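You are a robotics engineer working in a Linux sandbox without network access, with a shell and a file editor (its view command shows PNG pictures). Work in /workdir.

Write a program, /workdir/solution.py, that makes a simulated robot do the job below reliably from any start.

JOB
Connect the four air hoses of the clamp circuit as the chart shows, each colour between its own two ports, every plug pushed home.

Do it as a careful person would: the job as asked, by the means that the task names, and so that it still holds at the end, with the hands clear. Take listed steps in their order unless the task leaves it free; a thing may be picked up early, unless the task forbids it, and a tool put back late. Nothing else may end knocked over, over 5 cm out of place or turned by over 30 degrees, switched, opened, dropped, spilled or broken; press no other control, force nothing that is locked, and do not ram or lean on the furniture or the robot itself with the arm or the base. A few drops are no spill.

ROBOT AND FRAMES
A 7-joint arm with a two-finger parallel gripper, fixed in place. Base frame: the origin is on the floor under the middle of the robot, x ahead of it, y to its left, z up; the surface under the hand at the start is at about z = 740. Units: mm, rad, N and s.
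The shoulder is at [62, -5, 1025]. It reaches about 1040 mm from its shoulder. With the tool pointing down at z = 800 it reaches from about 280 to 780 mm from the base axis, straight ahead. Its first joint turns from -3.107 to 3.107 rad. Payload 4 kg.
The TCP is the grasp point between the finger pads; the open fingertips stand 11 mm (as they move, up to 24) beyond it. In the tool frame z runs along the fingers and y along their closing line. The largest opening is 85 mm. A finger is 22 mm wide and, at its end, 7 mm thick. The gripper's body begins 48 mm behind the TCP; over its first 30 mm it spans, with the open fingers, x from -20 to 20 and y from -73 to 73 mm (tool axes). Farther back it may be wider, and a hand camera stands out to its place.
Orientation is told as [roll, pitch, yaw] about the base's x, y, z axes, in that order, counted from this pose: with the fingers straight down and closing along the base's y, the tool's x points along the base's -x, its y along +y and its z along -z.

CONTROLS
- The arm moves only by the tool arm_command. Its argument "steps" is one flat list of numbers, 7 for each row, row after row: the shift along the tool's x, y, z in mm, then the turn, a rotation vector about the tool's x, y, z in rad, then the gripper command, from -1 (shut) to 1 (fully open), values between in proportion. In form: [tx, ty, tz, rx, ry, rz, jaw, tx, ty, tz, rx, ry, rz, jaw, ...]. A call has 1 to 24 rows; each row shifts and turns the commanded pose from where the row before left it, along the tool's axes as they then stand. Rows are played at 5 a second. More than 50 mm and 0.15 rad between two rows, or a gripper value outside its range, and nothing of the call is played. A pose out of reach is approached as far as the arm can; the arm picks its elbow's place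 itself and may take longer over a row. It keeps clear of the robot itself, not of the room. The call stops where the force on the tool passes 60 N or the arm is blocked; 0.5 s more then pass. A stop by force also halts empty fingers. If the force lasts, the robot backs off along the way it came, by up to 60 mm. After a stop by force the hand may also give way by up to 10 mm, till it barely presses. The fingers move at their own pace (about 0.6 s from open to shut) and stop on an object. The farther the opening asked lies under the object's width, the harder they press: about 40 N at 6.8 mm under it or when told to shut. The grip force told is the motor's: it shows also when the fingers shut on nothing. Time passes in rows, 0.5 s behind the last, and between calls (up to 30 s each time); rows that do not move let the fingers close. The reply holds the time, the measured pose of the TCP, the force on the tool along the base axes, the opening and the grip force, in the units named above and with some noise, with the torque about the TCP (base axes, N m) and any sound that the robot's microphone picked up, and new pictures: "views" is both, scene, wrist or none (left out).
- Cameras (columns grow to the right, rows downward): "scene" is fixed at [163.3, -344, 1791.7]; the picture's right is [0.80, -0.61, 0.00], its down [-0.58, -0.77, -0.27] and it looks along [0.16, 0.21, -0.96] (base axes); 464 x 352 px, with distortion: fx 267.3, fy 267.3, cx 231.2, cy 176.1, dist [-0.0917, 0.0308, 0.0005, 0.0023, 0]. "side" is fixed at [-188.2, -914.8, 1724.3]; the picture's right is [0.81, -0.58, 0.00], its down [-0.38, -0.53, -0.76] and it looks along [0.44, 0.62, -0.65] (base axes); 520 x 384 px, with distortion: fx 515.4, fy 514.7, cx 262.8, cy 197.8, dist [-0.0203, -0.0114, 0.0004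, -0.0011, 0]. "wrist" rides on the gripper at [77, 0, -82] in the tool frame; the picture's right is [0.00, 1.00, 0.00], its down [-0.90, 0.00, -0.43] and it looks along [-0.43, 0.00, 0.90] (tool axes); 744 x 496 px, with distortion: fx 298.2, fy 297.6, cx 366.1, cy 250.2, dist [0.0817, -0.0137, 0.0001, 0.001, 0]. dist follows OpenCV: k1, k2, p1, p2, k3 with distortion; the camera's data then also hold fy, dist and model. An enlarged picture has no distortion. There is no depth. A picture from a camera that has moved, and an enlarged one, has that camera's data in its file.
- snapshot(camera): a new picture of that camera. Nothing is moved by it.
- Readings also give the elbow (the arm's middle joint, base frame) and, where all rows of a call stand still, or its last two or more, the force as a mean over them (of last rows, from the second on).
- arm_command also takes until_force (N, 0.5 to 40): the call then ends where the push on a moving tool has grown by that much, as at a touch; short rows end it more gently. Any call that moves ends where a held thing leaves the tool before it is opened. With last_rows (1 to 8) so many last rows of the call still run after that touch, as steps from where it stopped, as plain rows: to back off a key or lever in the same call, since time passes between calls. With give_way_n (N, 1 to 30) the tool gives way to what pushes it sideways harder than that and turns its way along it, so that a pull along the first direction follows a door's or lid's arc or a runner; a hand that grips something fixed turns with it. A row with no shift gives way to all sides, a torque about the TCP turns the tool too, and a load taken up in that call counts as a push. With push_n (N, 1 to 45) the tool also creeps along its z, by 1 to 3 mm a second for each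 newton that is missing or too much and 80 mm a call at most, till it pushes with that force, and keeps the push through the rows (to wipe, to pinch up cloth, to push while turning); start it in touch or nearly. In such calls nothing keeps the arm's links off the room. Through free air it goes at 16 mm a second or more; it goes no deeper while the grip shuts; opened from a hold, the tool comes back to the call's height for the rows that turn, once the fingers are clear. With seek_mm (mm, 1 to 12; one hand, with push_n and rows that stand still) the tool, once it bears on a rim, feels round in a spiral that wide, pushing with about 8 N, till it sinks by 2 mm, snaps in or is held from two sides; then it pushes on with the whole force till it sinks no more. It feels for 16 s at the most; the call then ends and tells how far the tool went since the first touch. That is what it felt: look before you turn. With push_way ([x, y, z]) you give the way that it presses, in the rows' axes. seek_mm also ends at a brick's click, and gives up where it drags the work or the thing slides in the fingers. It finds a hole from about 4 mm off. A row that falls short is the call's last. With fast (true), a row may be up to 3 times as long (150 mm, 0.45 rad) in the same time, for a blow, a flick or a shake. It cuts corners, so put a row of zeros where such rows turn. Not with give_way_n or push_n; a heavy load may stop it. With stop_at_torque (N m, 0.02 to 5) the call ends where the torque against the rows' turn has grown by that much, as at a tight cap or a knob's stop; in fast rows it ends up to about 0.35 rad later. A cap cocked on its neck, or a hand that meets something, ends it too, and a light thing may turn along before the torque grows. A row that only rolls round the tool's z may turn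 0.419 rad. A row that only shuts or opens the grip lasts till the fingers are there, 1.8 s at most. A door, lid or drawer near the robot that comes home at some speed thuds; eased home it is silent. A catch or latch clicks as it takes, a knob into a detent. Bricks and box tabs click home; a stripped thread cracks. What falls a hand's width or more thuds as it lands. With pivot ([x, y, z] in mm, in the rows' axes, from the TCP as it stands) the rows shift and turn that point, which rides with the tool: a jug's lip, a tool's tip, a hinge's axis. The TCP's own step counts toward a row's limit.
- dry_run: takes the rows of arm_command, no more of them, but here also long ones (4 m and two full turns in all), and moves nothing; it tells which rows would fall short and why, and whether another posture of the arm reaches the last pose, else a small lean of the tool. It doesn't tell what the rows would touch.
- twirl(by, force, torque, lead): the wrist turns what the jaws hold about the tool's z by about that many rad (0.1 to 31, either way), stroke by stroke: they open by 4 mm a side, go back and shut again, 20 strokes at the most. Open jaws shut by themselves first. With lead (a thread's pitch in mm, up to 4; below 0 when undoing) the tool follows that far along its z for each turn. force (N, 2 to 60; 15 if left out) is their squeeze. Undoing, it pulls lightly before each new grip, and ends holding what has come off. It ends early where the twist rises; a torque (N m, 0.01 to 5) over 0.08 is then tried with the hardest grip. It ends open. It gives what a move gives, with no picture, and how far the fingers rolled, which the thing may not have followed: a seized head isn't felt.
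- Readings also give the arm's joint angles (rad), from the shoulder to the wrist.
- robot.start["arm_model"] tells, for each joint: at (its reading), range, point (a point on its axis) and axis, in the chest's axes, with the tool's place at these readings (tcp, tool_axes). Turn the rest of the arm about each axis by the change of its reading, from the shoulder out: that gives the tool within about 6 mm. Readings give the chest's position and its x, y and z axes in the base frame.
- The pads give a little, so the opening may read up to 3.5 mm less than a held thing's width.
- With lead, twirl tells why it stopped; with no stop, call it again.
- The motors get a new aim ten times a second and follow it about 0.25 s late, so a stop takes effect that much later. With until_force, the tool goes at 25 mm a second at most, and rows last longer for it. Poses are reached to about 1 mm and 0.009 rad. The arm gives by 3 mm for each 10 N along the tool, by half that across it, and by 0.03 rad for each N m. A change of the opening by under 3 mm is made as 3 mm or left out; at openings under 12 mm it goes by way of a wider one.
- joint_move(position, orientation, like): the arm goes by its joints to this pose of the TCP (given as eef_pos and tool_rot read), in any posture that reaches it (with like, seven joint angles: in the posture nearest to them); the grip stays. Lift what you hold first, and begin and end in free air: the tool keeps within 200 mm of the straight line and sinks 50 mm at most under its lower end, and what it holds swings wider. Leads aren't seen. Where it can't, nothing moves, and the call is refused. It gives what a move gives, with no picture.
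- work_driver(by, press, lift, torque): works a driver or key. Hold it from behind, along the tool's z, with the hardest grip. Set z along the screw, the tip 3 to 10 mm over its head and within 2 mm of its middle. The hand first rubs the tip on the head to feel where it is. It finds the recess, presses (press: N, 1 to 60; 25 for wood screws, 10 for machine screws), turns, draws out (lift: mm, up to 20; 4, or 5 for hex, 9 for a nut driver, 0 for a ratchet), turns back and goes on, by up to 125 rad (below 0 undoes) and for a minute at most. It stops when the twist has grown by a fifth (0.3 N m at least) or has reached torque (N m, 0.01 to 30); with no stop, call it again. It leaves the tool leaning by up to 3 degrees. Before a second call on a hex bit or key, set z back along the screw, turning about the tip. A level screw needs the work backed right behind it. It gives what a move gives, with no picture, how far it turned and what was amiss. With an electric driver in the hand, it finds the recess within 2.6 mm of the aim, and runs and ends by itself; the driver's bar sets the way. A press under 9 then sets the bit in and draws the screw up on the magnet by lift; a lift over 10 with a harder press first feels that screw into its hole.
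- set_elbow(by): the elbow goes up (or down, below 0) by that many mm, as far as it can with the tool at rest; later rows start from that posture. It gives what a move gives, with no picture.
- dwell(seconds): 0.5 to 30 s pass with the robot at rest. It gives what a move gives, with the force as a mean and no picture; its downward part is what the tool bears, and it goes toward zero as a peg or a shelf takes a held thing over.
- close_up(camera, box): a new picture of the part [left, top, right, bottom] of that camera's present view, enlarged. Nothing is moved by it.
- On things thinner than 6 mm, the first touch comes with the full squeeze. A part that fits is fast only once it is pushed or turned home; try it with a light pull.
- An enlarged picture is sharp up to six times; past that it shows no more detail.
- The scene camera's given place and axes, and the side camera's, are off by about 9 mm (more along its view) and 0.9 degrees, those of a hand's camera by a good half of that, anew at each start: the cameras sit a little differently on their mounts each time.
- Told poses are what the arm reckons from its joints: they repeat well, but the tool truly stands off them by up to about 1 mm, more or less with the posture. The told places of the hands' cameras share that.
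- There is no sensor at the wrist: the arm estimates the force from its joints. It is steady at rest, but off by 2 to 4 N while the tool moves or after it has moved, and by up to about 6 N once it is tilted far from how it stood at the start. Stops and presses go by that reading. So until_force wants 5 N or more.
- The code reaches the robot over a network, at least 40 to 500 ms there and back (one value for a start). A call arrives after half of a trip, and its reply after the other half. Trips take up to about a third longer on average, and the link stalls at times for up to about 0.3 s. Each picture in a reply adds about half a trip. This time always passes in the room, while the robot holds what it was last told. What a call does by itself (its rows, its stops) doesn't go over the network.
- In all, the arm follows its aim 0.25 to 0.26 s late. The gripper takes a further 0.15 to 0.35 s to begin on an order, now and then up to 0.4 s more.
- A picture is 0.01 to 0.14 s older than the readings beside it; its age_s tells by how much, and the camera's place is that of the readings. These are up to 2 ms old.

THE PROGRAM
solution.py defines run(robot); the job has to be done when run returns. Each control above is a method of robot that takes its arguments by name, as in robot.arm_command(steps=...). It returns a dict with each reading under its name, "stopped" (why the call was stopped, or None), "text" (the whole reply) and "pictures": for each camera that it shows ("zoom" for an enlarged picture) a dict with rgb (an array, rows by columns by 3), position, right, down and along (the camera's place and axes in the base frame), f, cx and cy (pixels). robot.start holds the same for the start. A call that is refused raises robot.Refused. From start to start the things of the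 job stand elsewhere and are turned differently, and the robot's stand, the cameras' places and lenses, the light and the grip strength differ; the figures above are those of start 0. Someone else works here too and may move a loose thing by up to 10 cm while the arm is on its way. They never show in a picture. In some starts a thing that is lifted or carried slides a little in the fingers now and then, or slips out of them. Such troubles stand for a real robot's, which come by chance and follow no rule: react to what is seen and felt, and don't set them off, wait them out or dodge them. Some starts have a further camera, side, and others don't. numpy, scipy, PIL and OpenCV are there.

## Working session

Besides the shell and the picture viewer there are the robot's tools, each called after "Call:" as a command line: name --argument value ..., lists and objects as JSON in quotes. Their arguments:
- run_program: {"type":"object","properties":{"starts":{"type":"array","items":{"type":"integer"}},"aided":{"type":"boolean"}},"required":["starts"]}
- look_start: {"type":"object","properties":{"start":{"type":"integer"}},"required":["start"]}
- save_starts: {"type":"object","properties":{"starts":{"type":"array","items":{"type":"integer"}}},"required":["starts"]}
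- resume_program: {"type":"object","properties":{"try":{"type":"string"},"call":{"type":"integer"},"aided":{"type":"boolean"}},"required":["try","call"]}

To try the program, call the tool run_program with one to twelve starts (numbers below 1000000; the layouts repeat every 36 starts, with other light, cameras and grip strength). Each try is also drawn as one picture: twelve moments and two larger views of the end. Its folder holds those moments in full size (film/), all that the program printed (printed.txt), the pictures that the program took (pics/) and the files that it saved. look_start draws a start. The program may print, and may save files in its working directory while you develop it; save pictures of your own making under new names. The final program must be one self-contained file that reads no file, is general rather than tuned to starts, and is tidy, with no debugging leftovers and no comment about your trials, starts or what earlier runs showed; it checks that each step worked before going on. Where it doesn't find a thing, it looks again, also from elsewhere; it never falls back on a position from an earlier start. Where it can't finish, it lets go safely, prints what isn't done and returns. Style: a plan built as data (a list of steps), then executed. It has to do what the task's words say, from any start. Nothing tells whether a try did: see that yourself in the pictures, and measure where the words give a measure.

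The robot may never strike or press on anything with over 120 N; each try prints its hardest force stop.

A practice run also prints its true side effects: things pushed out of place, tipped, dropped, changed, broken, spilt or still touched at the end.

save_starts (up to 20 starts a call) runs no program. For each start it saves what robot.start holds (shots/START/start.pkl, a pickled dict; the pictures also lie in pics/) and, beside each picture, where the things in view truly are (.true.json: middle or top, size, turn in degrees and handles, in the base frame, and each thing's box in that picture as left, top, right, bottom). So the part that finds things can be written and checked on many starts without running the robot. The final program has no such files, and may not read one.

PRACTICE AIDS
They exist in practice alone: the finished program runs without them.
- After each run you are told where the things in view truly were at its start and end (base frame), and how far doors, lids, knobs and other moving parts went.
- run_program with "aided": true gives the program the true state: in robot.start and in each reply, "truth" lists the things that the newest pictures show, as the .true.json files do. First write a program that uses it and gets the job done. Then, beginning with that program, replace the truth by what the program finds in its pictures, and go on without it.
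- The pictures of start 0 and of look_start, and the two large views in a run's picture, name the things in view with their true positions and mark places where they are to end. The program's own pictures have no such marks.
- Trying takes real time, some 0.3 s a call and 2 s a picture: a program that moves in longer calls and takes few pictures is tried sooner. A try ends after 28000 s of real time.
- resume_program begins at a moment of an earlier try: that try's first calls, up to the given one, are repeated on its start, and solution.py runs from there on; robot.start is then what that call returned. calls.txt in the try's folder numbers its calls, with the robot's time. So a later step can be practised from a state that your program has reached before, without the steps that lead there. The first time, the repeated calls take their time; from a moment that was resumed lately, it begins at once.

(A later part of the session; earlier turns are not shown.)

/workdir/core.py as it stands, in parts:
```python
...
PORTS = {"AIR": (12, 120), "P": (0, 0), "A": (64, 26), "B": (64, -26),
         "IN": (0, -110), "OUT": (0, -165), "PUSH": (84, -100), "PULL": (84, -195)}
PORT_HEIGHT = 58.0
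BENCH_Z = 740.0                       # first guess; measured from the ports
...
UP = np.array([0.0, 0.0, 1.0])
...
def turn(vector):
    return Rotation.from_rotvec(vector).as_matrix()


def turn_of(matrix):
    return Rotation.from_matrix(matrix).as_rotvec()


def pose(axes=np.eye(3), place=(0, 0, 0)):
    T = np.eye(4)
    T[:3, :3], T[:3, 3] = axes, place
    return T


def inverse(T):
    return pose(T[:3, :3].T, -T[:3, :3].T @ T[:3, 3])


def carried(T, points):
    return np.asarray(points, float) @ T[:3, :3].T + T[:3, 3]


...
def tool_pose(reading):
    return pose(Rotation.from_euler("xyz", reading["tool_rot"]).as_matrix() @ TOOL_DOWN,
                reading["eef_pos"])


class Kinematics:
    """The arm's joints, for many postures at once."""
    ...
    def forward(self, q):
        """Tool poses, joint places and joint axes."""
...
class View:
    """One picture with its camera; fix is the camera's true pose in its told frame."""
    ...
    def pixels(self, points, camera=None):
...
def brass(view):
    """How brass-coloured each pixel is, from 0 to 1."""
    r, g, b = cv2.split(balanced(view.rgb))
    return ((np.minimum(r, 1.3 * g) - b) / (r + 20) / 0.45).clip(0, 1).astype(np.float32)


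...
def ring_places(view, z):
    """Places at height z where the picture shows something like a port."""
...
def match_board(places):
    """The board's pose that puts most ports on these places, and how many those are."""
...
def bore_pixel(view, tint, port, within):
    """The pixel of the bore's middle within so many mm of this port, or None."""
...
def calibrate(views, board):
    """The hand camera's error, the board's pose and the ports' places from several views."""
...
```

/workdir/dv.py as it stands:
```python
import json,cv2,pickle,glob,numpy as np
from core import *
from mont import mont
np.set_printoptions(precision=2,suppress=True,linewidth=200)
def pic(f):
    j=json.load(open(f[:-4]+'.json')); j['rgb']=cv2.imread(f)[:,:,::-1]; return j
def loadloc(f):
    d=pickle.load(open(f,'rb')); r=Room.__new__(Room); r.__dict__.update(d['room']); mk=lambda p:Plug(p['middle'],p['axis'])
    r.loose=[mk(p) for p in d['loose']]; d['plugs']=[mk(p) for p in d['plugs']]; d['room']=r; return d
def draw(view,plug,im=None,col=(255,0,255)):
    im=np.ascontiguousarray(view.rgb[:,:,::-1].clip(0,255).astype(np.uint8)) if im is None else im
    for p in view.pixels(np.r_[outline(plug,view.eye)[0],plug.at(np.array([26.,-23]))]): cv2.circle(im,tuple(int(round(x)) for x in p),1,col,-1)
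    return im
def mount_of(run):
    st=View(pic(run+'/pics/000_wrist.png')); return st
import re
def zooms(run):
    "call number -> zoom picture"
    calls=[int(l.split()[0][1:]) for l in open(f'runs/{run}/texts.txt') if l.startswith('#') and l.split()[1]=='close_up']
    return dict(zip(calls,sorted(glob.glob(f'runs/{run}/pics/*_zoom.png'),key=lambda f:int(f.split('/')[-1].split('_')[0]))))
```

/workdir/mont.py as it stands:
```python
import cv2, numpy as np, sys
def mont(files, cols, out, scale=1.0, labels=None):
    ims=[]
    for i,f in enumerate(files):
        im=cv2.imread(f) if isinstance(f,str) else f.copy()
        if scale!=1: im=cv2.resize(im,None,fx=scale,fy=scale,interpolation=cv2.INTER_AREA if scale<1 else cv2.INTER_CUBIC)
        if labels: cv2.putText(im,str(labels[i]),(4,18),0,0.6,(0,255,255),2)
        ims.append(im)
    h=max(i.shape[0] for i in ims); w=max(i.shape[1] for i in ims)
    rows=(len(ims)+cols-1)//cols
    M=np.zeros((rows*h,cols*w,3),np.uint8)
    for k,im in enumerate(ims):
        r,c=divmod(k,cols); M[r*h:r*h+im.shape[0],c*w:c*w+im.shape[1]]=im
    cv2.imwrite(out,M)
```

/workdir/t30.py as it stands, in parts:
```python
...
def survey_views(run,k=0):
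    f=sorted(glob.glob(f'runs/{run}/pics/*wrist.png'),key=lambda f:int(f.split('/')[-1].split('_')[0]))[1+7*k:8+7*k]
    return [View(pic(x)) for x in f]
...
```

```bash
cd /workdir; cat > t32.py <<'EOF'
from dv import *
import sys
for run in sys.argv[1:]:
    st=pickle.load(open('shots/%s/start.pkl'%run.split('start')[1],'rb'))
    mount=inverse(tool_pose(st))@View(st['pictures']['wrist']).told
    f=sorted(glob.glob(f'runs/{run}/pics/*wrist.png'),key=lambda f:int(f.split('/')[-1].split('_')[0]))[1:]
    times={int(l.split()[0]):float(l.split()[1]) for l in open(f'runs/{run}/calls.txt')}
    print(run); k=0
    for l in open(f'runs/{run}/texts.txt'):
        m=re.match(r'#(\d+) (\w+)',l)
        if not m: continue
        if m[2]=='snapshot':
            p=pic(f[k]); k+=1; v=View(p); d=inverse(tool@mount)@v.told
            print('  ',m[1],kind,'dt %.1f'%(times[int(m[1])]-times[int(m[1])-1]),'age',p.get('age_s'),d[:3,3],np.degrees(turn_of(d[:3,:3])),'q',q)
            if k==7: break
        elif 'eef_pos' in l:
            g=lambda k:eval(re.search(k+r': (\[[^\]]*\])',l)[1]); kind=m[2]
            tool=tool_pose({'eef_pos':g('eef_pos'),'tool_rot':g('tool_rot')}); q=np.array(g('joint angles'))
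EOF
python3 t32.py 020_start7 020_start4 020_start5; cat runs/020_start7/pics/005_wrist.json
```

```text
020_start7
   2 joint_move dt 0.4 age 0.098 [ 0.21 -0.36  0.03] [ 0.14  0.02 -0.05] q [-0.14 -0.04 -0.02  1.92 -0.01  1.07  0.03]
   4 arm_command dt 0.5 age 0.097 [ 0.06 -0.05 -0.47] [ 0.11 -0.01 -0.06] q [-0.26  0.05  0.09  2.24 -0.12  0.66  0.44]
   7 arm_command dt 0.4 age 0.098 [ 0.04 -0.22 -0.43] [0.01 0.02 0.  ] q [-0.92  0.75 -0.14  1.5  -0.37  1.39  2.43]
   9 arm_command dt 0.5 age 0.096 [ 0.29  0.17 -0.14] [ 0.16 -0.01 -0.05] q [-1.02  0.13 -0.15  2.38 -0.81  0.61  2.49]
   13 arm_command dt 0.6 age 0.094 [ 0.12 -0.18 -0.25] [ 0.04 -0.08  0.01] q [ 0.61  0.56  0.09  1.91  0.59  1.11 -2.4 ]
   15 arm_command dt 0.5 age 0.098 [ 0.36 -0.19  0.11] [ 0.12 -0.01  0.05] q [ 0.57 -0.11 -0.25  2.17  0.24  0.89 -0.95]
   18 arm_command dt 0.5 age 0.112 [-0.2  -0.26 -0.1 ] [ 0.09 -0.   -0.04] q [-0.75  0.29  0.56  1.76 -0.49  1.1   1.5 ]
020_start4
   2 joint_move dt 0.1 age 0.026 [ 0.15 -0.21  0.28] [-0.07 -0.   -0.01] q [-1.08  0.01 -0.15  1.87 -0.    1.06  0.02]
   4 arm_command dt 0.1 age 0.047 [ 0.01 -0.03  0.55] [-0.16  0.03 -0.02] q [-1.06  0.41 -0.12  1.76  0.02  0.79  0.15]
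   7 arm_command dt 0.1 age 0.032 [-0.22  0.09  0.44] [-0.13  0.02  0.04] q [-1.63  1.1  -0.63  0.9  -0.05  1.54  1.93]
   9 joint_move dt 0.1 age 0.032 [ 0.32 -0.14  0.48] [-0.08  0.06 -0.05] q [-1.02  0.3   0.11  2.45 -2.36  0.33  2.63]
   13 arm_command dt 0.1 age 0.04 [ 0.24 -0.18  0.46] [-0.02 -0.   -0.04] q [-0.04  0.9   0.67  1.33  0.14  1.19 -1.79]
   16 arm_command dt 0.1 age 0.036 [0.1  0.06 0.94] [-0.12  0.08  0.01] q [-0.12  0.21  0.18  1.83  0.14  0.84 -0.58]
   18 arm_command dt 0.1 age 0.029 [ 0.16 -0.06  0.31] [-0.16  0.04  0.01] q [-1.44  0.46  0.28  1.47 -0.4   1.07  1.06]
020_start5
   2 joint_move dt 0.4 age 0.052 [-0.53 -0.05  0.08] [ 0.03 -0.13 -0.08] q [ 0.34 -0.05  0.13  1.93  0.01  1.06  0.02]
   4 arm_command dt 0.4 age 0.034 [ 0.   -0.02 -0.03] [ 0.08 -0.2  -0.02] q [ 0.22  0.15  0.21  2.12 -0.05  0.67  0.02]
   7 arm_command dt 0.4 age 0.044 [-0.1  -0.08 -0.2 ] [ 0.06 -0.1  -0.05] q [-0.69  0.72 -0.13  1.58 -0.49  1.28  2.31]
   11 arm_command dt 0.4 age 0.052 [-0.25  0.04 -0.63] [-0.07 -0.13  0.09] q [ 0.84  0.12  0.42  2.4   0.8   0.4  -2.1 ]
   13 arm_command dt 0.4 age 0.03 [ 0.21 -0.45  0.19] [-0.14 -0.07 -0.08] q [ 0.9   0.76  0.42  1.54  0.3   1.25 -2.17]
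   16 arm_command dt 0.4 age 0.041 [ 0.07 -0.31  0.09] [-0.03 -0.23 -0.03] q [ 0.88  0.15 -0.03  1.9   0.3   0.93 -1.07]
   18 arm_command dt 0.4 age 0.028 [ 0.04  0.56 -0.28] [ 0.13 -0.18  0.05] q [-0.5   0.15  0.48  1.92 -0.39  0.96  1.18]
{"position": [426.4, -87.1, 1028.6], "right": [-0.0021, -1.0, -0.0], "down": [-0.971, 0.002, 0.2391], "along": [-0.2391, 0.0006, -0.971], "f": 298.2, "cx": 366.1, "cy": 250.2, "fy": 297.6, "dist": [0.0817, -0.0137, 0.0001, 0.001, 0], "model": "radial", "age_s": 0.097}
```

```bash
cd /workdir; cat > t33.py <<'EOF'
from t30 import *
import core
def qs_of(run,k=0):
    out=[]
    for l in open(f'runs/{run}/texts.txt'):
        m=re.match(r'#(\d+) (\w+)',l)
        if not m: continue
        if m[2]=='snapshot': out.append(q)
        elif 'joint angles' in l: q=np.array(eval(re.search(r'joint angles: (\[[^\]]*\])',l)[1]))
    return out[7*k:7*k+7]
def sight(views,board):
    model=np.array([(*xy,PORT_HEIGHT) for xy in PORTS.values()],float)
    calibrate(views,board); x=last['r'].x
    placed=board@pose(turn(x[9]*UP),x[6:9]); ports=carried(placed,model+x[10:].reshape(-1,3)); S=[]
    for v in views:
        t=brass(v); found=[(i,bore_pixel(v,t,p,5)) for i,p in enumerate(ports)]; found=[f for f in found if f[1] is not None]
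        S.append((v,[i for i,_ in found],np.array([p for _,p in found])))
    return S,x[:10],model
_ls=core.least_squares; last={}
def ls(f,x,**k):
    r=_ls(f,x,**k); last['r']=r; return r
core.least_squares=ls
if __name__=='__main__':
  for run in sys.argv[1:]:
    st=pickle.load(open('shots/%s/start.pkl'%run.split('start')[1],'rb')); K=Kinematics(st)
    views=survey_views(run); qs=qs_of(run)
    board,count=match_board(ring_places(views[0],BENCH_Z+PORT_HEIGHT))
    S,x0,model=sight(views,board)
    f0,m0,d0=views[0].f.copy(),views[0].middle.copy(),views[0].dist.copy()
    for mode in ('plain','lens','joints','pose'):
        n={'plain':0,'lens':5,'joints':7,'pose':6*7}[mode]
        def misses(x):
            fix=pose(turn(x[3:6]),x[:3]); ports=carried(board@pose(turn(x[9]*UP),x[6:9]),model); e=x[10:]; out=[]
            for k,((v,w,p),q) in enumerate(zip(S,qs)):
                told=v.told; v.f,v.middle,v.dist=f0.copy(),m0.copy(),d0.copy()
                if mode=='lens': v.f=f0*(1+e[0]); v.middle=m0+e[1:3]*100; v.dist[:2]+=e[3:5]
                if mode=='joints':
                    T=K.forward(np.array([q,q+e]))[0]; told=T[1]@inverse(T[0])@told
                if mode=='pose': told=told@pose(turn(e[6*k+3:6*k+6]),e[6*k:6*k+3]*300)
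                if len(w): out.append((v.pixels(ports[w],told@fix)-p).ravel())
            return np.concatenate(out+[x[:3]/25,x[3:6]/.04,e/(0.2 if mode=='lens' else 0.03)])
        fit=_ls(misses,np.r_[x0,np.zeros(n)],loss='soft_l1',f_scale=.4,x_scale='jac'); e=np.abs(fit.fun[:-6-n])
        print(run,mode,'med %.2f p90 %.2f'%(np.median(e),np.percentile(e,90)),'fix',fit.x[:3],np.degrees(fit.x[3:6]),'z %.1f'%fit.x[8],(fit.x[10:]*1000).round(1) if mode!='pose' else '')
        if mode=='pose': print((fit.x[10:].reshape(-1,6)*[300,300,300,57,57,57]).T.round(2))
EOF
python3 t33.py 020_start7 020_start4 019_start2 019_start12 020_start5
```

```text
020_start7 plain med 0.90 p90 2.15 fix [-5.68 -3.46 -1.  ] [-0.14  0.98 -0.34] z -1.7 []
020_start7 lens med 0.60 p90 1.95 fix [-8.55 -5.87  0.19] [-0.11  0.81 -0.43] z -0.4 [ -1.6 -51.  -31.5 -23.7  12.6]
020_start7 joints med 0.08 p90 0.18 fix [-1.47 -4.09 -1.75] [-0.32  0.33  0.23] z 0.5 [ 0.  -1.9  1.7  0.4  6.9  1.8 -0.1]
020_start7 pose med 0.04 p90 0.10 fix [-1.98 -4.01 -1.53] [-0.31  0.35 -0.08] z -0.1 
[[ 1.62 -0.06 -0.56 -0.63 -0.82  0.72 -0.41]
 [-0.04  0.14 -0.18 -0.51  0.29 -0.54  0.38]
 [-0.14  0.32  0.78  0.04 -1.15 -0.67  0.56]
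 [-0.13 -0.12 -0.22 -0.06  0.44  0.24 -0.26]
 [ 0.28  0.31 -0.31 -0.15 -0.22  0.29  0.02]
 [ 0.14  0.   -0.03 -0.21 -0.03  0.08 -0.  ]]
020_start4 plain med 0.29 p90 1.11 fix [6.8  3.03 1.76] [0.14 0.08 0.31] z 0.6 []
020_start4 lens med 0.24 p90 0.94 fix [ 7.67  4.13 -0.07] [0.32 0.1  0.34] z 0.2 [ 9.5 14.2  5.2  3.9 -1.9]
020_start4 joints med 0.10 p90 0.18 fix [5.72 3.36 2.49] [0.25 0.3  0.19] z 1.1 [ 0.  -2.  -0.6 -0.4 -2.   0.3 -0. ]
020_start4 pose med 0.03 p90 0.08 fix [5.77 3.51 1.29] [0.36 0.2  0.2 ] z 1.3 
[[ 0.11  0.17  0.33  0.36  0.09 -0.54  0.12]
 [ 0.3   0.06 -0.17 -0.39  0.35  0.54 -0.25]
 [-0.05 -0.08 -0.54 -0.    0.83  0.4  -0.38]
 [ 0.01  0.08  0.05  0.17 -0.23  0.    0.09]
 [-0.06 -0.07  0.23  0.06 -0.05 -0.01  0.03]
 [-0.04 -0.01  0.04  0.1   0.04 -0.02  0.01]]
019_start2 plain med 0.29 p90 0.87 fix [-1.25  2.41 -3.88] [-0.21  0.35 -0.2 ] z 1.9 []
019_start2 lens med 0.28 p90 0.79 fix [-1.18  3.46 -4.79] [-0.09  0.27 -0.22] z 1.7 [ 1.4 -4.   6.8 11.2 -4.3]
019_start2 joints med 0.06 p90 0.17 fix [-0.6   2.21 -2.98] [-0.19  0.17  0.01] z 0.5 [-0.  -0.3  0.   0.1  0.3 -2.3  3.3]
019_start2 pose med 0.03 p90 0.08 fix [-0.84  2.43 -2.48] [-0.16  0.27 -0.13] z -0.0 
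[[-0.09  0.16  0.01 -0.31  0.05 -0.32  0.38]
 [-0.57 -0.26  0.12  0.29  0.3  -0.04  0.46]
 [-0.38 -0.22  0.19 -0.17  0.17  0.05  0.04]
 [ 0.04  0.1  -0.19 -0.17 -0.02  0.08  0.06]
 [ 0.07  0.01  0.02  0.13 -0.12 -0.09  0.13]
 [ 0.   -0.01  0.04  0.01 -0.07 -0.07  0.02]]
019_start12 plain med 0.22 p90 0.68 fix [ 2.18  2.26 -0.94] [0.36 0.65 0.14] z 0.9 []
019_start12 lens med 0.21 p90 0.65 fix [2.59 2.42 0.14] [0.34 0.67 0.14] z 1.0 [-5.8  5.6  3.8  4.  -2.6]
019_start12 joints med 0.07 p90 0.16 fix [ 0.94  2.66 -1.03] [ 0.46  0.85 -0.01] z 1.1 [ 0.   0.1  0.   0.7 -2.7 -0.7  2.3]
019_start12 pose med 0.04 p90 0.12 fix [ 1.17  2.44 -0.06] [0.4  0.77 0.09] z 0.3 
[[-0.63 -0.04  0.03  0.23  0.44 -0.05  0.18]
 [-0.14 -0.14  0.23 -0.12  0.09  0.31  0.09]
 [-0.1   0.   -0.29 -0.19  0.51  0.31 -0.26]
 [ 0.03  0.05  0.11 -0.07 -0.04  0.03  0.1 ]
 [ 0.02 -0.04  0.17  0.01  0.14  0.02  0.01]
 [-0.04 -0.01  0.06  0.06  0.01 -0.03  0.  ]]
020_start5 plain med 0.13 p90 0.34 fix [-0.85  3.23  3.25] [-0.39  0.03  0.28] z -0.2 []
020_start5 lens med 0.11 p90 0.30 fix [-1.07  2.69  3.32] [-0.37  0.01  0.27] z 0.0 [ 1.  -4.2 -8.3 -6.2  3.6]
020_start5 joints med 0.07 p90 0.15 fix [-1.    3.15  3.07] [-0.43  0.08  0.24] z 0.6 [-0.  -1.   0.7  0.1  0.1  1.  -1. ]
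020_start5 pose med 0.03 p90 0.10 fix [-0.84  3.09  2.08] [-0.35  0.08  0.23] z 1.3 
[[ 0.11  0.11  0.15 -0.32 -0.12  0.07 -0.12]
 [ 0.38  0.11 -0.11  0.05 -0.11  0.25 -0.18]
 [ 0.24 -0.07 -0.08  0.25 -0.11  0.31 -0.28]
 [-0.09 -0.07 -0.1   0.08  0.05 -0.02 -0.03]
 [ 0.04 -0.   -0.01 -0.01 -0.07  0.08  0.01]
 [ 0.03  0.03  0.01 -0.    0.04  0.03 -0.02]]
```

```bash
cd /workdir; cat > t34.py <<'EOF'
from dv import *
import sys
def rows(run):
    R={}
    for l in open(f'runs/{run}/texts.txt'):
        m=re.match(r'#(\d+) (\w+) (\{.*?\}) (\d+)',l)
        if not m: continue
        d=dict(kind=m[2],n=int(m[4]),opt=m[3],snap='heard: snap' in l)
        if 'eef_pos' in l:
            g=lambda k:eval(re.search(k+r': (\[[^\]]*\]|[-\d.]+)',l)[1])
            d.update(T=tool_pose({'eef_pos':g('eef_pos'),'tool_rot':g('tool_rot')}),F=np.array(g('contact_force')),M=np.array(g('moment')),g=g('gripper_force'))
        R[int(m[1])]=d
    return R
if __name__=='__main__':
  for run in sys.argv[1:]:
    R=rows(run); port=None
    for l in open(f'runs/{run}/log.txt'):
        if m:=re.match(r'  plan (\w+) az (\S+).*lean (\d+)',l): port=m[1]; az=m[2]; lean=m[3]
        if m:=re.match(r'#(\d+) \S+  press (\w+) depth (\S+) peak (\d+)',l):
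            if float(m[3])<4: continue
            e=int(m[1]); s=e
            while R[s-1].get('n')==3 and 'T' in R[s-1]: s-=1
            while 'T' not in R[s-1]: s-=1
            r0=R[s-1]; ks=[k for k in range(s,e+1) if 'T' in R[k]]; p=max(ks,key=lambda k:R[k]['F'][2]); r=R[p]
            y=r0['T'][:3,1]; f=np.cross(y,UP); B=np.array([f,y,UP])
            rot=np.degrees(B@turn_of(r['T'][:3,:3]@r0['T'][:3,:3].T))
            print(run[4:],'#%d'%p,port,az,'L',lean,m[2][0],'F',(B@(r['F']-r0['F'])).round(),'M',(B@(r['M']-r0['M'])).round(2),'rot',rot.round(1),'g',round(r['g']))
EOF
python3 t34.py 020_start{3,5,9,11,8} | sed 's/  */ /g; s/\[ /[/g'
```

```text
start3 #56 OUT 60 L 35 T F [1. -0. 38.] M [-0.37 -0.42 -0.06] rot [0.4 -1.5 -0.3] g 47
start3 #103 PUSH -105 L 45 T F [-2. 1. 20.] M [0.23 -0.44 0.19] rot [-0.3 -0.9 0.1] g 47
start3 #175 AIR 45 L 35 T F [1. -1. 29.] M [-0.42 -0.27 -0.3 ] rot [0. -0.7 -0.1] g 47
start3 #212 P -120 L 35 T F [3. 1. 19.] M [-0.05 -0.17 0.07] rot [-0.2 -0.8 0.3] g 47
start3 #260 PULL -105 L 35 T F [1. 2. 30.] M [0.29 -0.51 -0.01] rot [-0.7 -1. 0.3] g 47
start3 #319 B -135 L 45 T F [-2. 2. 24.] M [-0.3 -0.36 0.09] rot [-0.4 -0.7 -0.2] g 47
start3 #366 IN 75 L 35 T F [2. 1. 30.] M [-0.45 -0.25 -0.27] rot [0.4 -0.7 -0.5] g 47
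start3 #408 A 45 L 45 T F [-0. -3. 21.] M [-0.1 -0.3 0.09] rot [0.1 -0.6 -0.2] g 46
start3 #481 P -120 L 45 T F [-1. 1. 24.] M [-0.02 -0.42 -0.26] rot [-0.6 -1.2 0.1] g 47
start3 #551 AIR -120 L 45 F F [-1. 0. 49.] M [-0.12 -0.88 -0.04] rot [-1. -2.4 0.2] g 47
start3 #569 AIR -120 L 45 F F [-2. 0. 52.] M [-0.21 -0.57 -0.11] rot [-1. -2.5 0.1] g 47
start3 #584 AIR -120 L 45 F F [-0. -1. 50.] M [-0.06 -0.86 0.07] rot [-1.2 -2.5 0.4] g 47
start3 #601 AIR -120 L 45 F F [-1. 1. 50.] M [0.03 -0.71 -0.08] rot [-1. -2.7 0.1] g 47
start5 #53 OUT 60 L 35 T F [1. -2. 20.] M [-0.09 -0.27 -0.04] rot [0.1 -0.7 -0.3] g 39
start5 #88 PUSH -60 L 45 T F [0. 1. 28.] M [0.3 -0.55 0.26] rot [-0.7 -0.6 -0.2] g 39
start5 #135 AIR 165 L 45 T F [-2. -1. 18.] M [-0.08 -0.14 0. ] rot [0.5 -1. 0.3] g 39
start5 #193 P 120 L 45 T F [-1. -0. 22.] M [0.32 -0.04 0.1 ] rot [0.2 -0.6 -0. ] g 38
start5 #264 PULL -150 L 35 T F [0. 0. 22.] M [0.11 0.21 0.1 ] rot [-0.5 -0.7 0.1] g 38
start5 #309 B -60 L 45 F F [0. 2. 46.] M [0. -0.86 0.15] rot [-0.9 -1.5 0.3] g 39
start5 #327 B -60 L 45 F F [-0. -1. 44.] M [0.33 -0.39 0.23] rot [-0.6 -1. 0.1] g 39
start5 #343 B -60 L 45 F F [-0. 1. 47.] M [-0.01 -0.77 -0.14] rot [-1.1 -1.6 0.2] g 38
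start5 #359 B -60 L 45 F F [1. 1. 47.] M [0.19 -0.21 0.06] rot [-0.7 -1.4 0.2] g 38
start5 #391 B -60 L 45 F F [-0. 1. 49.] M [-0.16 -0.8 0.09] rot [-1.3 -1.1 0.2] g 39
start5 #407 B -60 L 45 F F [0. 2. 50.] M [0.02 -0.72 -0.09] rot [-1.4 -1.2 0.1] g 38
start5 #423 B -60 L 45 F F [0. 2. 49.] M [-0.05 -0.7 -0.05] rot [-1.3 -0.9 0. ] g 38
start5 #492 IN 105 L 35 T F [-1. -1. 24.] M [0.08 -0.66 -0.18] rot [0.4 -1. 0.1] g 38
start5 #563 A 0 L 35 F F [1. 1. 50.] M [0.16 -0.36 0. ] rot [0. -0.3 0. ] g 38
start5 #580 A 0 L 35 F F [2. 1. 50.] M [0.13 -0.58 0. ] rot [-0.1 -0.2 0. ] g 32
start5 #596 A 0 L 35 F F [2. 1. 50.] M [0.06 -0.53 -0.07] rot [-0.1 -0.1 -0.1] g 36
start5 #611 A 0 L 35 F F [2. 0. 49.] M [-0. -0.55 -0.06] rot [-0.2 -0.2 0.1] g 38
start9 #52 OUT 45 L 45 T F [-0. -2. 26.] M [-0.08 -0.4 0. ] rot [0.4 -1. -0.1] g 41
start9 #88 PUSH -90 L 45 T F [-1. 1. 21.] M [-0.02 -0.83 0.09] rot [-0.3 -0.8 -0.2] g 42
start9 #155 AIR -135 L 35 T F [-3. 2. 20.] M [0.21 -0.14 0.15] rot [-0.3 -1. 0.1] g 42
start9 #192 P -30 L 35 T F [1. 1. 23.] M [0.08 -0.46 0.11] rot [-0.1 -0.6 -0. ] g 42
start9 #240 PULL 180 L 45 T F [-3. 1. 18.] M [-0.09 -0.03 0.13] rot [-0.3 -1.4 0. ] g 42
start9 #275 B -75 L 35 T F [0. 3. 20.] M [-0.03 -0.49 -0.08] rot [-0.2 -0.6 0.2] g 42
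start9 #330 IN 105 L 35 F F [-2. -1. 51.] M [0.28 -0.42 0.13] rot [1.2 -3.2 0.1] g 42
start9 #341 IN 105 L 35 T F [-2. -1. 25.] M [-0.07 -0.36 0.02] rot [0.3 -1.6 -0.2] g 42
start9 #375 A 60 L 35 T F [-0. -2. 25.] M [0.48 -0.87 0.13] rot [0.6 -1.3 -0.3] g 42
start11 #50 OUT 90 L 45 T F [-1. -1. 22.] M [0.03 -0.21 0.12] rot [0.3 -1.1 -0. ] g 44
start11 #102 PUSH -165 L 55 T F [-3. 2. 28.] M [0.05 -0.39 -0.01] rot [-0.7 -1.8 0.2] g 44
start11 #194 AIR 60 L 35 T F [1. -1. 20.] M [-0.16 -0.59 -0.04] rot [0.2 -1.3 -0.3] g 44
start11 #229 P -120 L 45 T F [0. 1. 20.] M [-0.06 -0.28 0.07] rot [-0.4 -0.7 0.1] g 44
start11 #276 B -135 L 45 T F [-1. 1. 18.] M [-0.09 -0.19 -0.16] rot [-0.4 -0.8 -0. ] g 44
start11 #350 PULL 30 L 45 F F [0. -1. 46.] M [0.33 -0.57 0.05] rot [1.8 -1. -0. ] g 43
start11 #370 PULL 30 L 45 F F [1. -1. 50.] M [0.06 -0.74 -0.04] rot [1.7 -1.4 -0.1] g 45
start11 #389 PULL 30 L 45 F F [-0. -2. 49.] M [-0.05 -0.81 -0.1 ] rot [1.7 -1.6 0.2] g 43
start11 #408 PULL 30 L 45 F F [-0. -4. 48.] M [-0.01 -0.74 -0.03] rot [1.8 -1.8 -0. ] g 44
start11 #454 IN 180 L 35 T F [-4. 2. 23.] M [0.03 -0.18 0.06] rot [-0.3 -1.7 0.2] g 44
start11 #530 A 75 L 45 T F [-1. -3. 21.] M [0.06 -0.53 -0.06] rot [-0.1 -12. 0. ] g 39
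start8 #76 OUT 105 L 35 T F [-1. -3. 20.] M [-0. -0.01 -0.21] rot [0.2 -0.7 -0.3] g 47
start8 #128 PUSH -90 L 45 T F [-0. 2. 21.] M [-0.05 -0.23 0.17] rot [-0.6 -0.7 0.1] g 47
start8 #199 AIR -135 L 35 T F [-4. 1. 26.] M [0.17 -0.4 0.43] rot [-0.2 -1.6 0.2] g 47
start8 #238 P 135 L 45 T F [0. -1. 18.] M [-0.21 -0.33 -0.09] rot [0.3 -0.9 -0.1] g 46
start8 #330 PULL 165 L 35 T F [-3. 0. 24.] M [0.11 -0.39 0.19] rot [0.1 -1.8 -0. ] g 47
start8 #367 B -135 L 35 T F [-3. 3. 20.] M [0.12 -0.22 0.02] rot [-0.5 -0.7 0.1] g 46
start8 #414 IN -180 L 45 T F [-4. 2. 23.] M [0.13 -0.37 0.05] rot [-0.2 -1.9 0.1] g 47
start8 #559 A 75 L 45 T F [-0. -3. 25.] M [-0.06 -0.14 0.11] rot [0.6 -0.8 -0. ] g 47
```

```bash
cd /workdir; for s in 5 11; do grep -E "held|press|plan |height|inspect" runs/020_start$s/log.txt | awk '{print}' | sed -E 's/ +/ /g' | grep -B4 -A3 -E "press False depth 1[0-9]" | cut -c1-140; done; python3 -c "
from dv import *
ims=[];lab=[]
for run,cs in (('020_start3',(538,555,572,588)),('020_start5',(295,312,329,345,551,565,581,597)),('020_start11',(353,373,392,411))):
    z=zooms(run)
    for c in cs:
        k=min(z,key=lambda k:abs(k-c)); ims.append(z[k]); lab.append(run[4:]+' %d'%k)
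mont(ims,4,'v/a.png',0.6,lab)"
```

```text
#266 749s press True depth 13.2 peak 26
 plan B az -60 from [ 214.2 -317.8 7.5] h-69 t0 lean 45 cost 0.6 spot None
#292 825s held d [ 0.2 0. -0. ] taken [-4.23, 0.0, 20.71] lean 43.0 err [ 0.7 -0.6 0.6] tilt 0
#294 828s held d [ 0.3 0. -0.1] taken [-4.23, 0.0, 20.71] lean 43.4 err [ 0.7 -0.2 0.5] tilt 2
#311 853s press False depth 17.1 peak 49
#312 853s held d [-4. 0. -4.] taken [-4.23, 0.0, 20.71] lean 45.9 err [ 0.7 -0.7 -0.7] tilt 3
#313 853s held d [-4. 0. -4.] taken [-4.23, 0.0, 20.71] lean 46.1 err [ 0.8 -0.7 -0.7] tilt 3
#328 878s press False depth 16.2 peak 45
#329 878s held d [-2.4 0. -4.6] taken [-4.64, 0.0, 20.61] lean 47.4 err [ 1.5 -1.9 -0.5] tilt 3
#344 901s press False depth 15.9 peak 48
#345 901s held d [-2. 0. -4.7] taken [-4.64, 0.0, 20.61] lean 47.6 err [ 1.8 -2.3 -0.6] tilt 2
#360 924s press False depth 15.5 peak 48
 height 2.8231587744879088 [2.8 0. 3.3] [54. 22. 38.]
#377 962s held d [-0.1 0. 1.2] taken [-4.75, 0.0, 19.49] lean 37.4 err [-0.1 -0.5 -0.2] tilt 2
#392 985s press False depth 12.8 peak 52
#393 985s held d [-1.3 0. -1.5] taken [-5.58, 0.0, 19.68] lean 37.1 err [0.5 0.6 0.4] tilt 3
#408 1009s press False depth 10.3 peak 50
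#409 1009s held d [ 1.3 0. -0. ] taken [-5.58, 0.0, 19.68] lean 37.4 err [0.3 0.3 0.3] tilt 3
#424 1032s press False depth 11.0 peak 50
#426 1036s inspect green False [[84.0, -195.0, 70.0], [63.0, -26.0, 72.0]]
 height 2.2537376680808823 [2.3 0. 3.9] [54. 22. 38.]
 height -0.8951520323276014 [ 0. 0. -0.9] [32. 28. 52.]
--
 plan SHIFT from [-125.5 -239.5 7.5] h-170 t0 lean 70 cost 0.5 spot [-105. -240. 7.5] h150 t0
 plan A az 0 from [-107.7 -236.6 9.4] h167 t-7 lean 35 cost 0.5 spot None
#544 1384s held d [0.5 0. 0.7] taken [-5.2, 0.0, 20.0] lean 30.8 err [-1. 0. -1.1] tilt 8
#546 1387s held d [0.4 0. 1.1] taken [-5.2, 0.0, 20.0] lean 32.3 err [-1.3 -0.2 -1.6] tilt 4
#564 1415s press False depth 15.3 peak 52
#565 1415s held d [-1.1 0. -1.4] taken [-5.2, 0.0, 20.0] lean 35.0 err [-0.6 0.1 -0.6] tilt 1
#566 1415s held d [-1.1 0. -1.5] taken [-5.2, 0.0, 20.0] lean 35.2 err [-0.6 -0. -0.6] tilt 1
#581 1439s press False depth 11.7 peak 53
#582 1439s held d [ 0.1 0. -0.9] taken [-5.58, 0.0, 19.68] lean 34.4 err [-3.2 0.2 -0.3] tilt 3
#597 1464s press False depth 11.0 peak 53
#598 1464s held d [ 0.8 0. -0.7] taken [-5.58, 0.0, 19.68] lean 32.4 err [-3.7 -0.2 -0.4] tilt 4
#612 1486s press False depth 10.7 peak 52
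 height 2.7117736827224994 [2.7 0. 4.3] [51. 27. 34.]
 height -0.38136328105138384 [ 0.7 0. -0.4] [42. 18. 54.]
#622 1506s inspect red True [[-0.0, -110.0, 71.0], [63.0, 26.0, 72.0]]
#321 729s press False depth 0.8 peak 14
#324 731s held d [-0.9 0. 0.6] taken [-4.45, 0.0, 21.08] lean 39.7 err [-0.5 -0.2 0.3] tilt 3
#329 738s press False depth -0.1 peak 17
#332 740s held d [-1. 0. 0.9] taken [-4.45, 0.0, 21.08] lean 41.3 err [-0.7 -0.4 -0.1] tilt 4
#352 764s press False depth 15.6 peak 47
#353 764s held d [-4.6 0. -2.2] taken [-4.45, 0.0, 21.08] lean 39.8 err [-1.9 -0.6 0.7] tilt 1
#354 764s held d [-4.5 0. -2.5] taken [-4.45, 0.0, 21.08] lean 36.9 err [-1.8 -0.6 0.8] tilt 1
#372 786s press False depth 13.4 peak 49
#373 786s held d [-2.5 0. -1.3] taken [-4.64, 0.0, 20.61] lean 41.7 err [-2.8 -1. 0.8] tilt 1
#391 809s press False depth 13.4 peak 49
#392 809s held d [-2.7 0. -1.1] taken [-4.64, 0.0, 20.61] lean 39.5 err [-2.5 -1.5 0.6] tilt 2
#410 832s press False depth 13.2 peak 49
 height -0.8136286361628189 [-0.8 0. -0.8] [54. 29. 40.]
 height 1.9632269906244117 [0. 2. 2.] [29. 41. 50.]
#422 855s inspect green True [[64.0, -26.0, 69.0], [84.0, -194.0, 72.0]]
```

View /workdir/v/a.png

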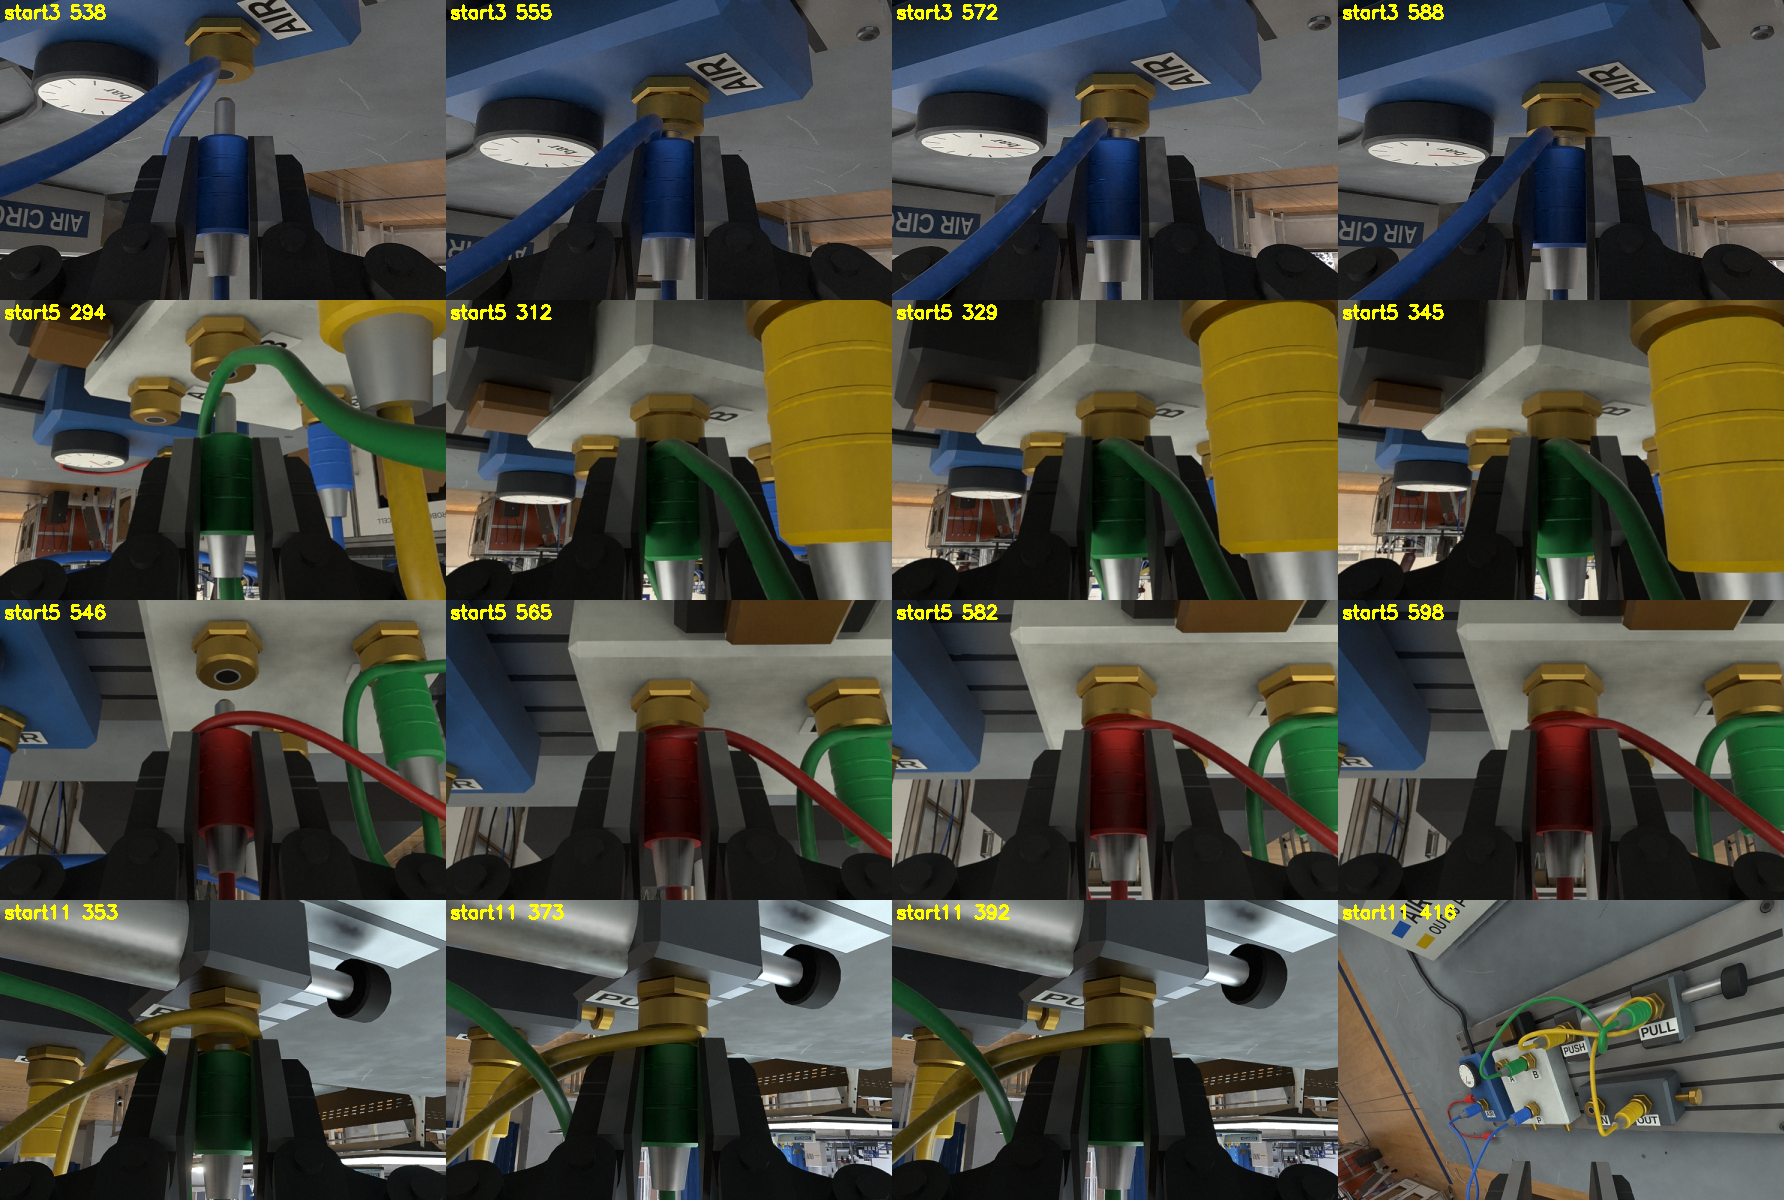

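```bash
cd /workdir; grep -h " True board" runs/01[5-9]*/log.txt runs/020*/log.txt -H | sed -E 's/fix.*//; s/ +/ /g' | awk -F'[:]' '{print}' | sed -E 's/runs\/[0-9]+_//; s/\/log.txt:#[0-9]+ [0-9]+s True board//' | sort -u -k1,1; ls shots/13; ls shots/13/pics; python3 -c "
import json;d=json.load(open('shots/13/pics/000_scene.true.json'));print([ (t['name'],t.get('centre'),t.get('top')) for t in (d['things'] if isinstance(d,dict) else d)])"; echo; for r in runs/01[6-9]* runs/020*; do a=$(grep -c "heard: snap" $r/texts.txt); b=$(grep -c "press True" $r/log.txt); [ $a != $b ] && echo $r snaps $a pressTrue $b; done
```

```text
start0 [388.1 -50.4 740. ] -0.0 
start1 [ 380.1 -379.9 740. ] -45.0 
start10 [437.4 49.3 741. ] -0.1 
start11 [ 438. -100.3 740.5] 0.0 
start12 [387.9 -0.5 740.7] -0.1 
start14 [488.1 -99.7 741.1] -0.0 
start18 [437.3 -50.1 740.3] 0.0 
start19 [438.2 -99.7 739.8] 0.0 
start2 [437.2 1. 741.7] 0.1 
start3 [ 387.6 -100.5 740.4] -0.0 
start4 [ 379.4 -380. 740.5] -45.0 
start5 [438.3 50.4 740. ] -0.0 
start6 [388.1 -0.4 740. ] -0.0 
start7 [389.8 -50.2 741.7] 0.2 
start8 [ 380.7 -380.2 740.2] -45.0 
start9 [ 437.7 -100.1 740.8] 0.0 
pics
start.pkl
000_scene.json
000_scene.png
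000_scene.true.json
000_side.json
000_side.png
000_side.true.json
000_wrist.json
000_wrist.png
000_wrist.true.json
[('blue air hose', [588.0, -306.0, 743.0], None), ('blue hose plug', [590.0, -199.0, 747.0], None), ('blue hose plug', [666.0, -234.0, 747.0], None), ('red air hose', [346.0, 362.0, 743.0], None), ('red hose plug', [325.0, 258.0, 747.0], None), ('red hose plug', [407.0, 275.0, 747.0], None), ('yellow air hose', [330.0, -399.0, 743.0], None), ('yellow hose plug', [324.0, -293.0, 747.0], None), ('yellow hose plug', [403.0, -321.0, 747.0], None), ('green air hose', [626.0, 394.0, 743.0], None), ('green hose plug', [554.0, 315.0, 747.0], None), ('green hose plug', [634.0, 288.0, 747.0], None)]
```

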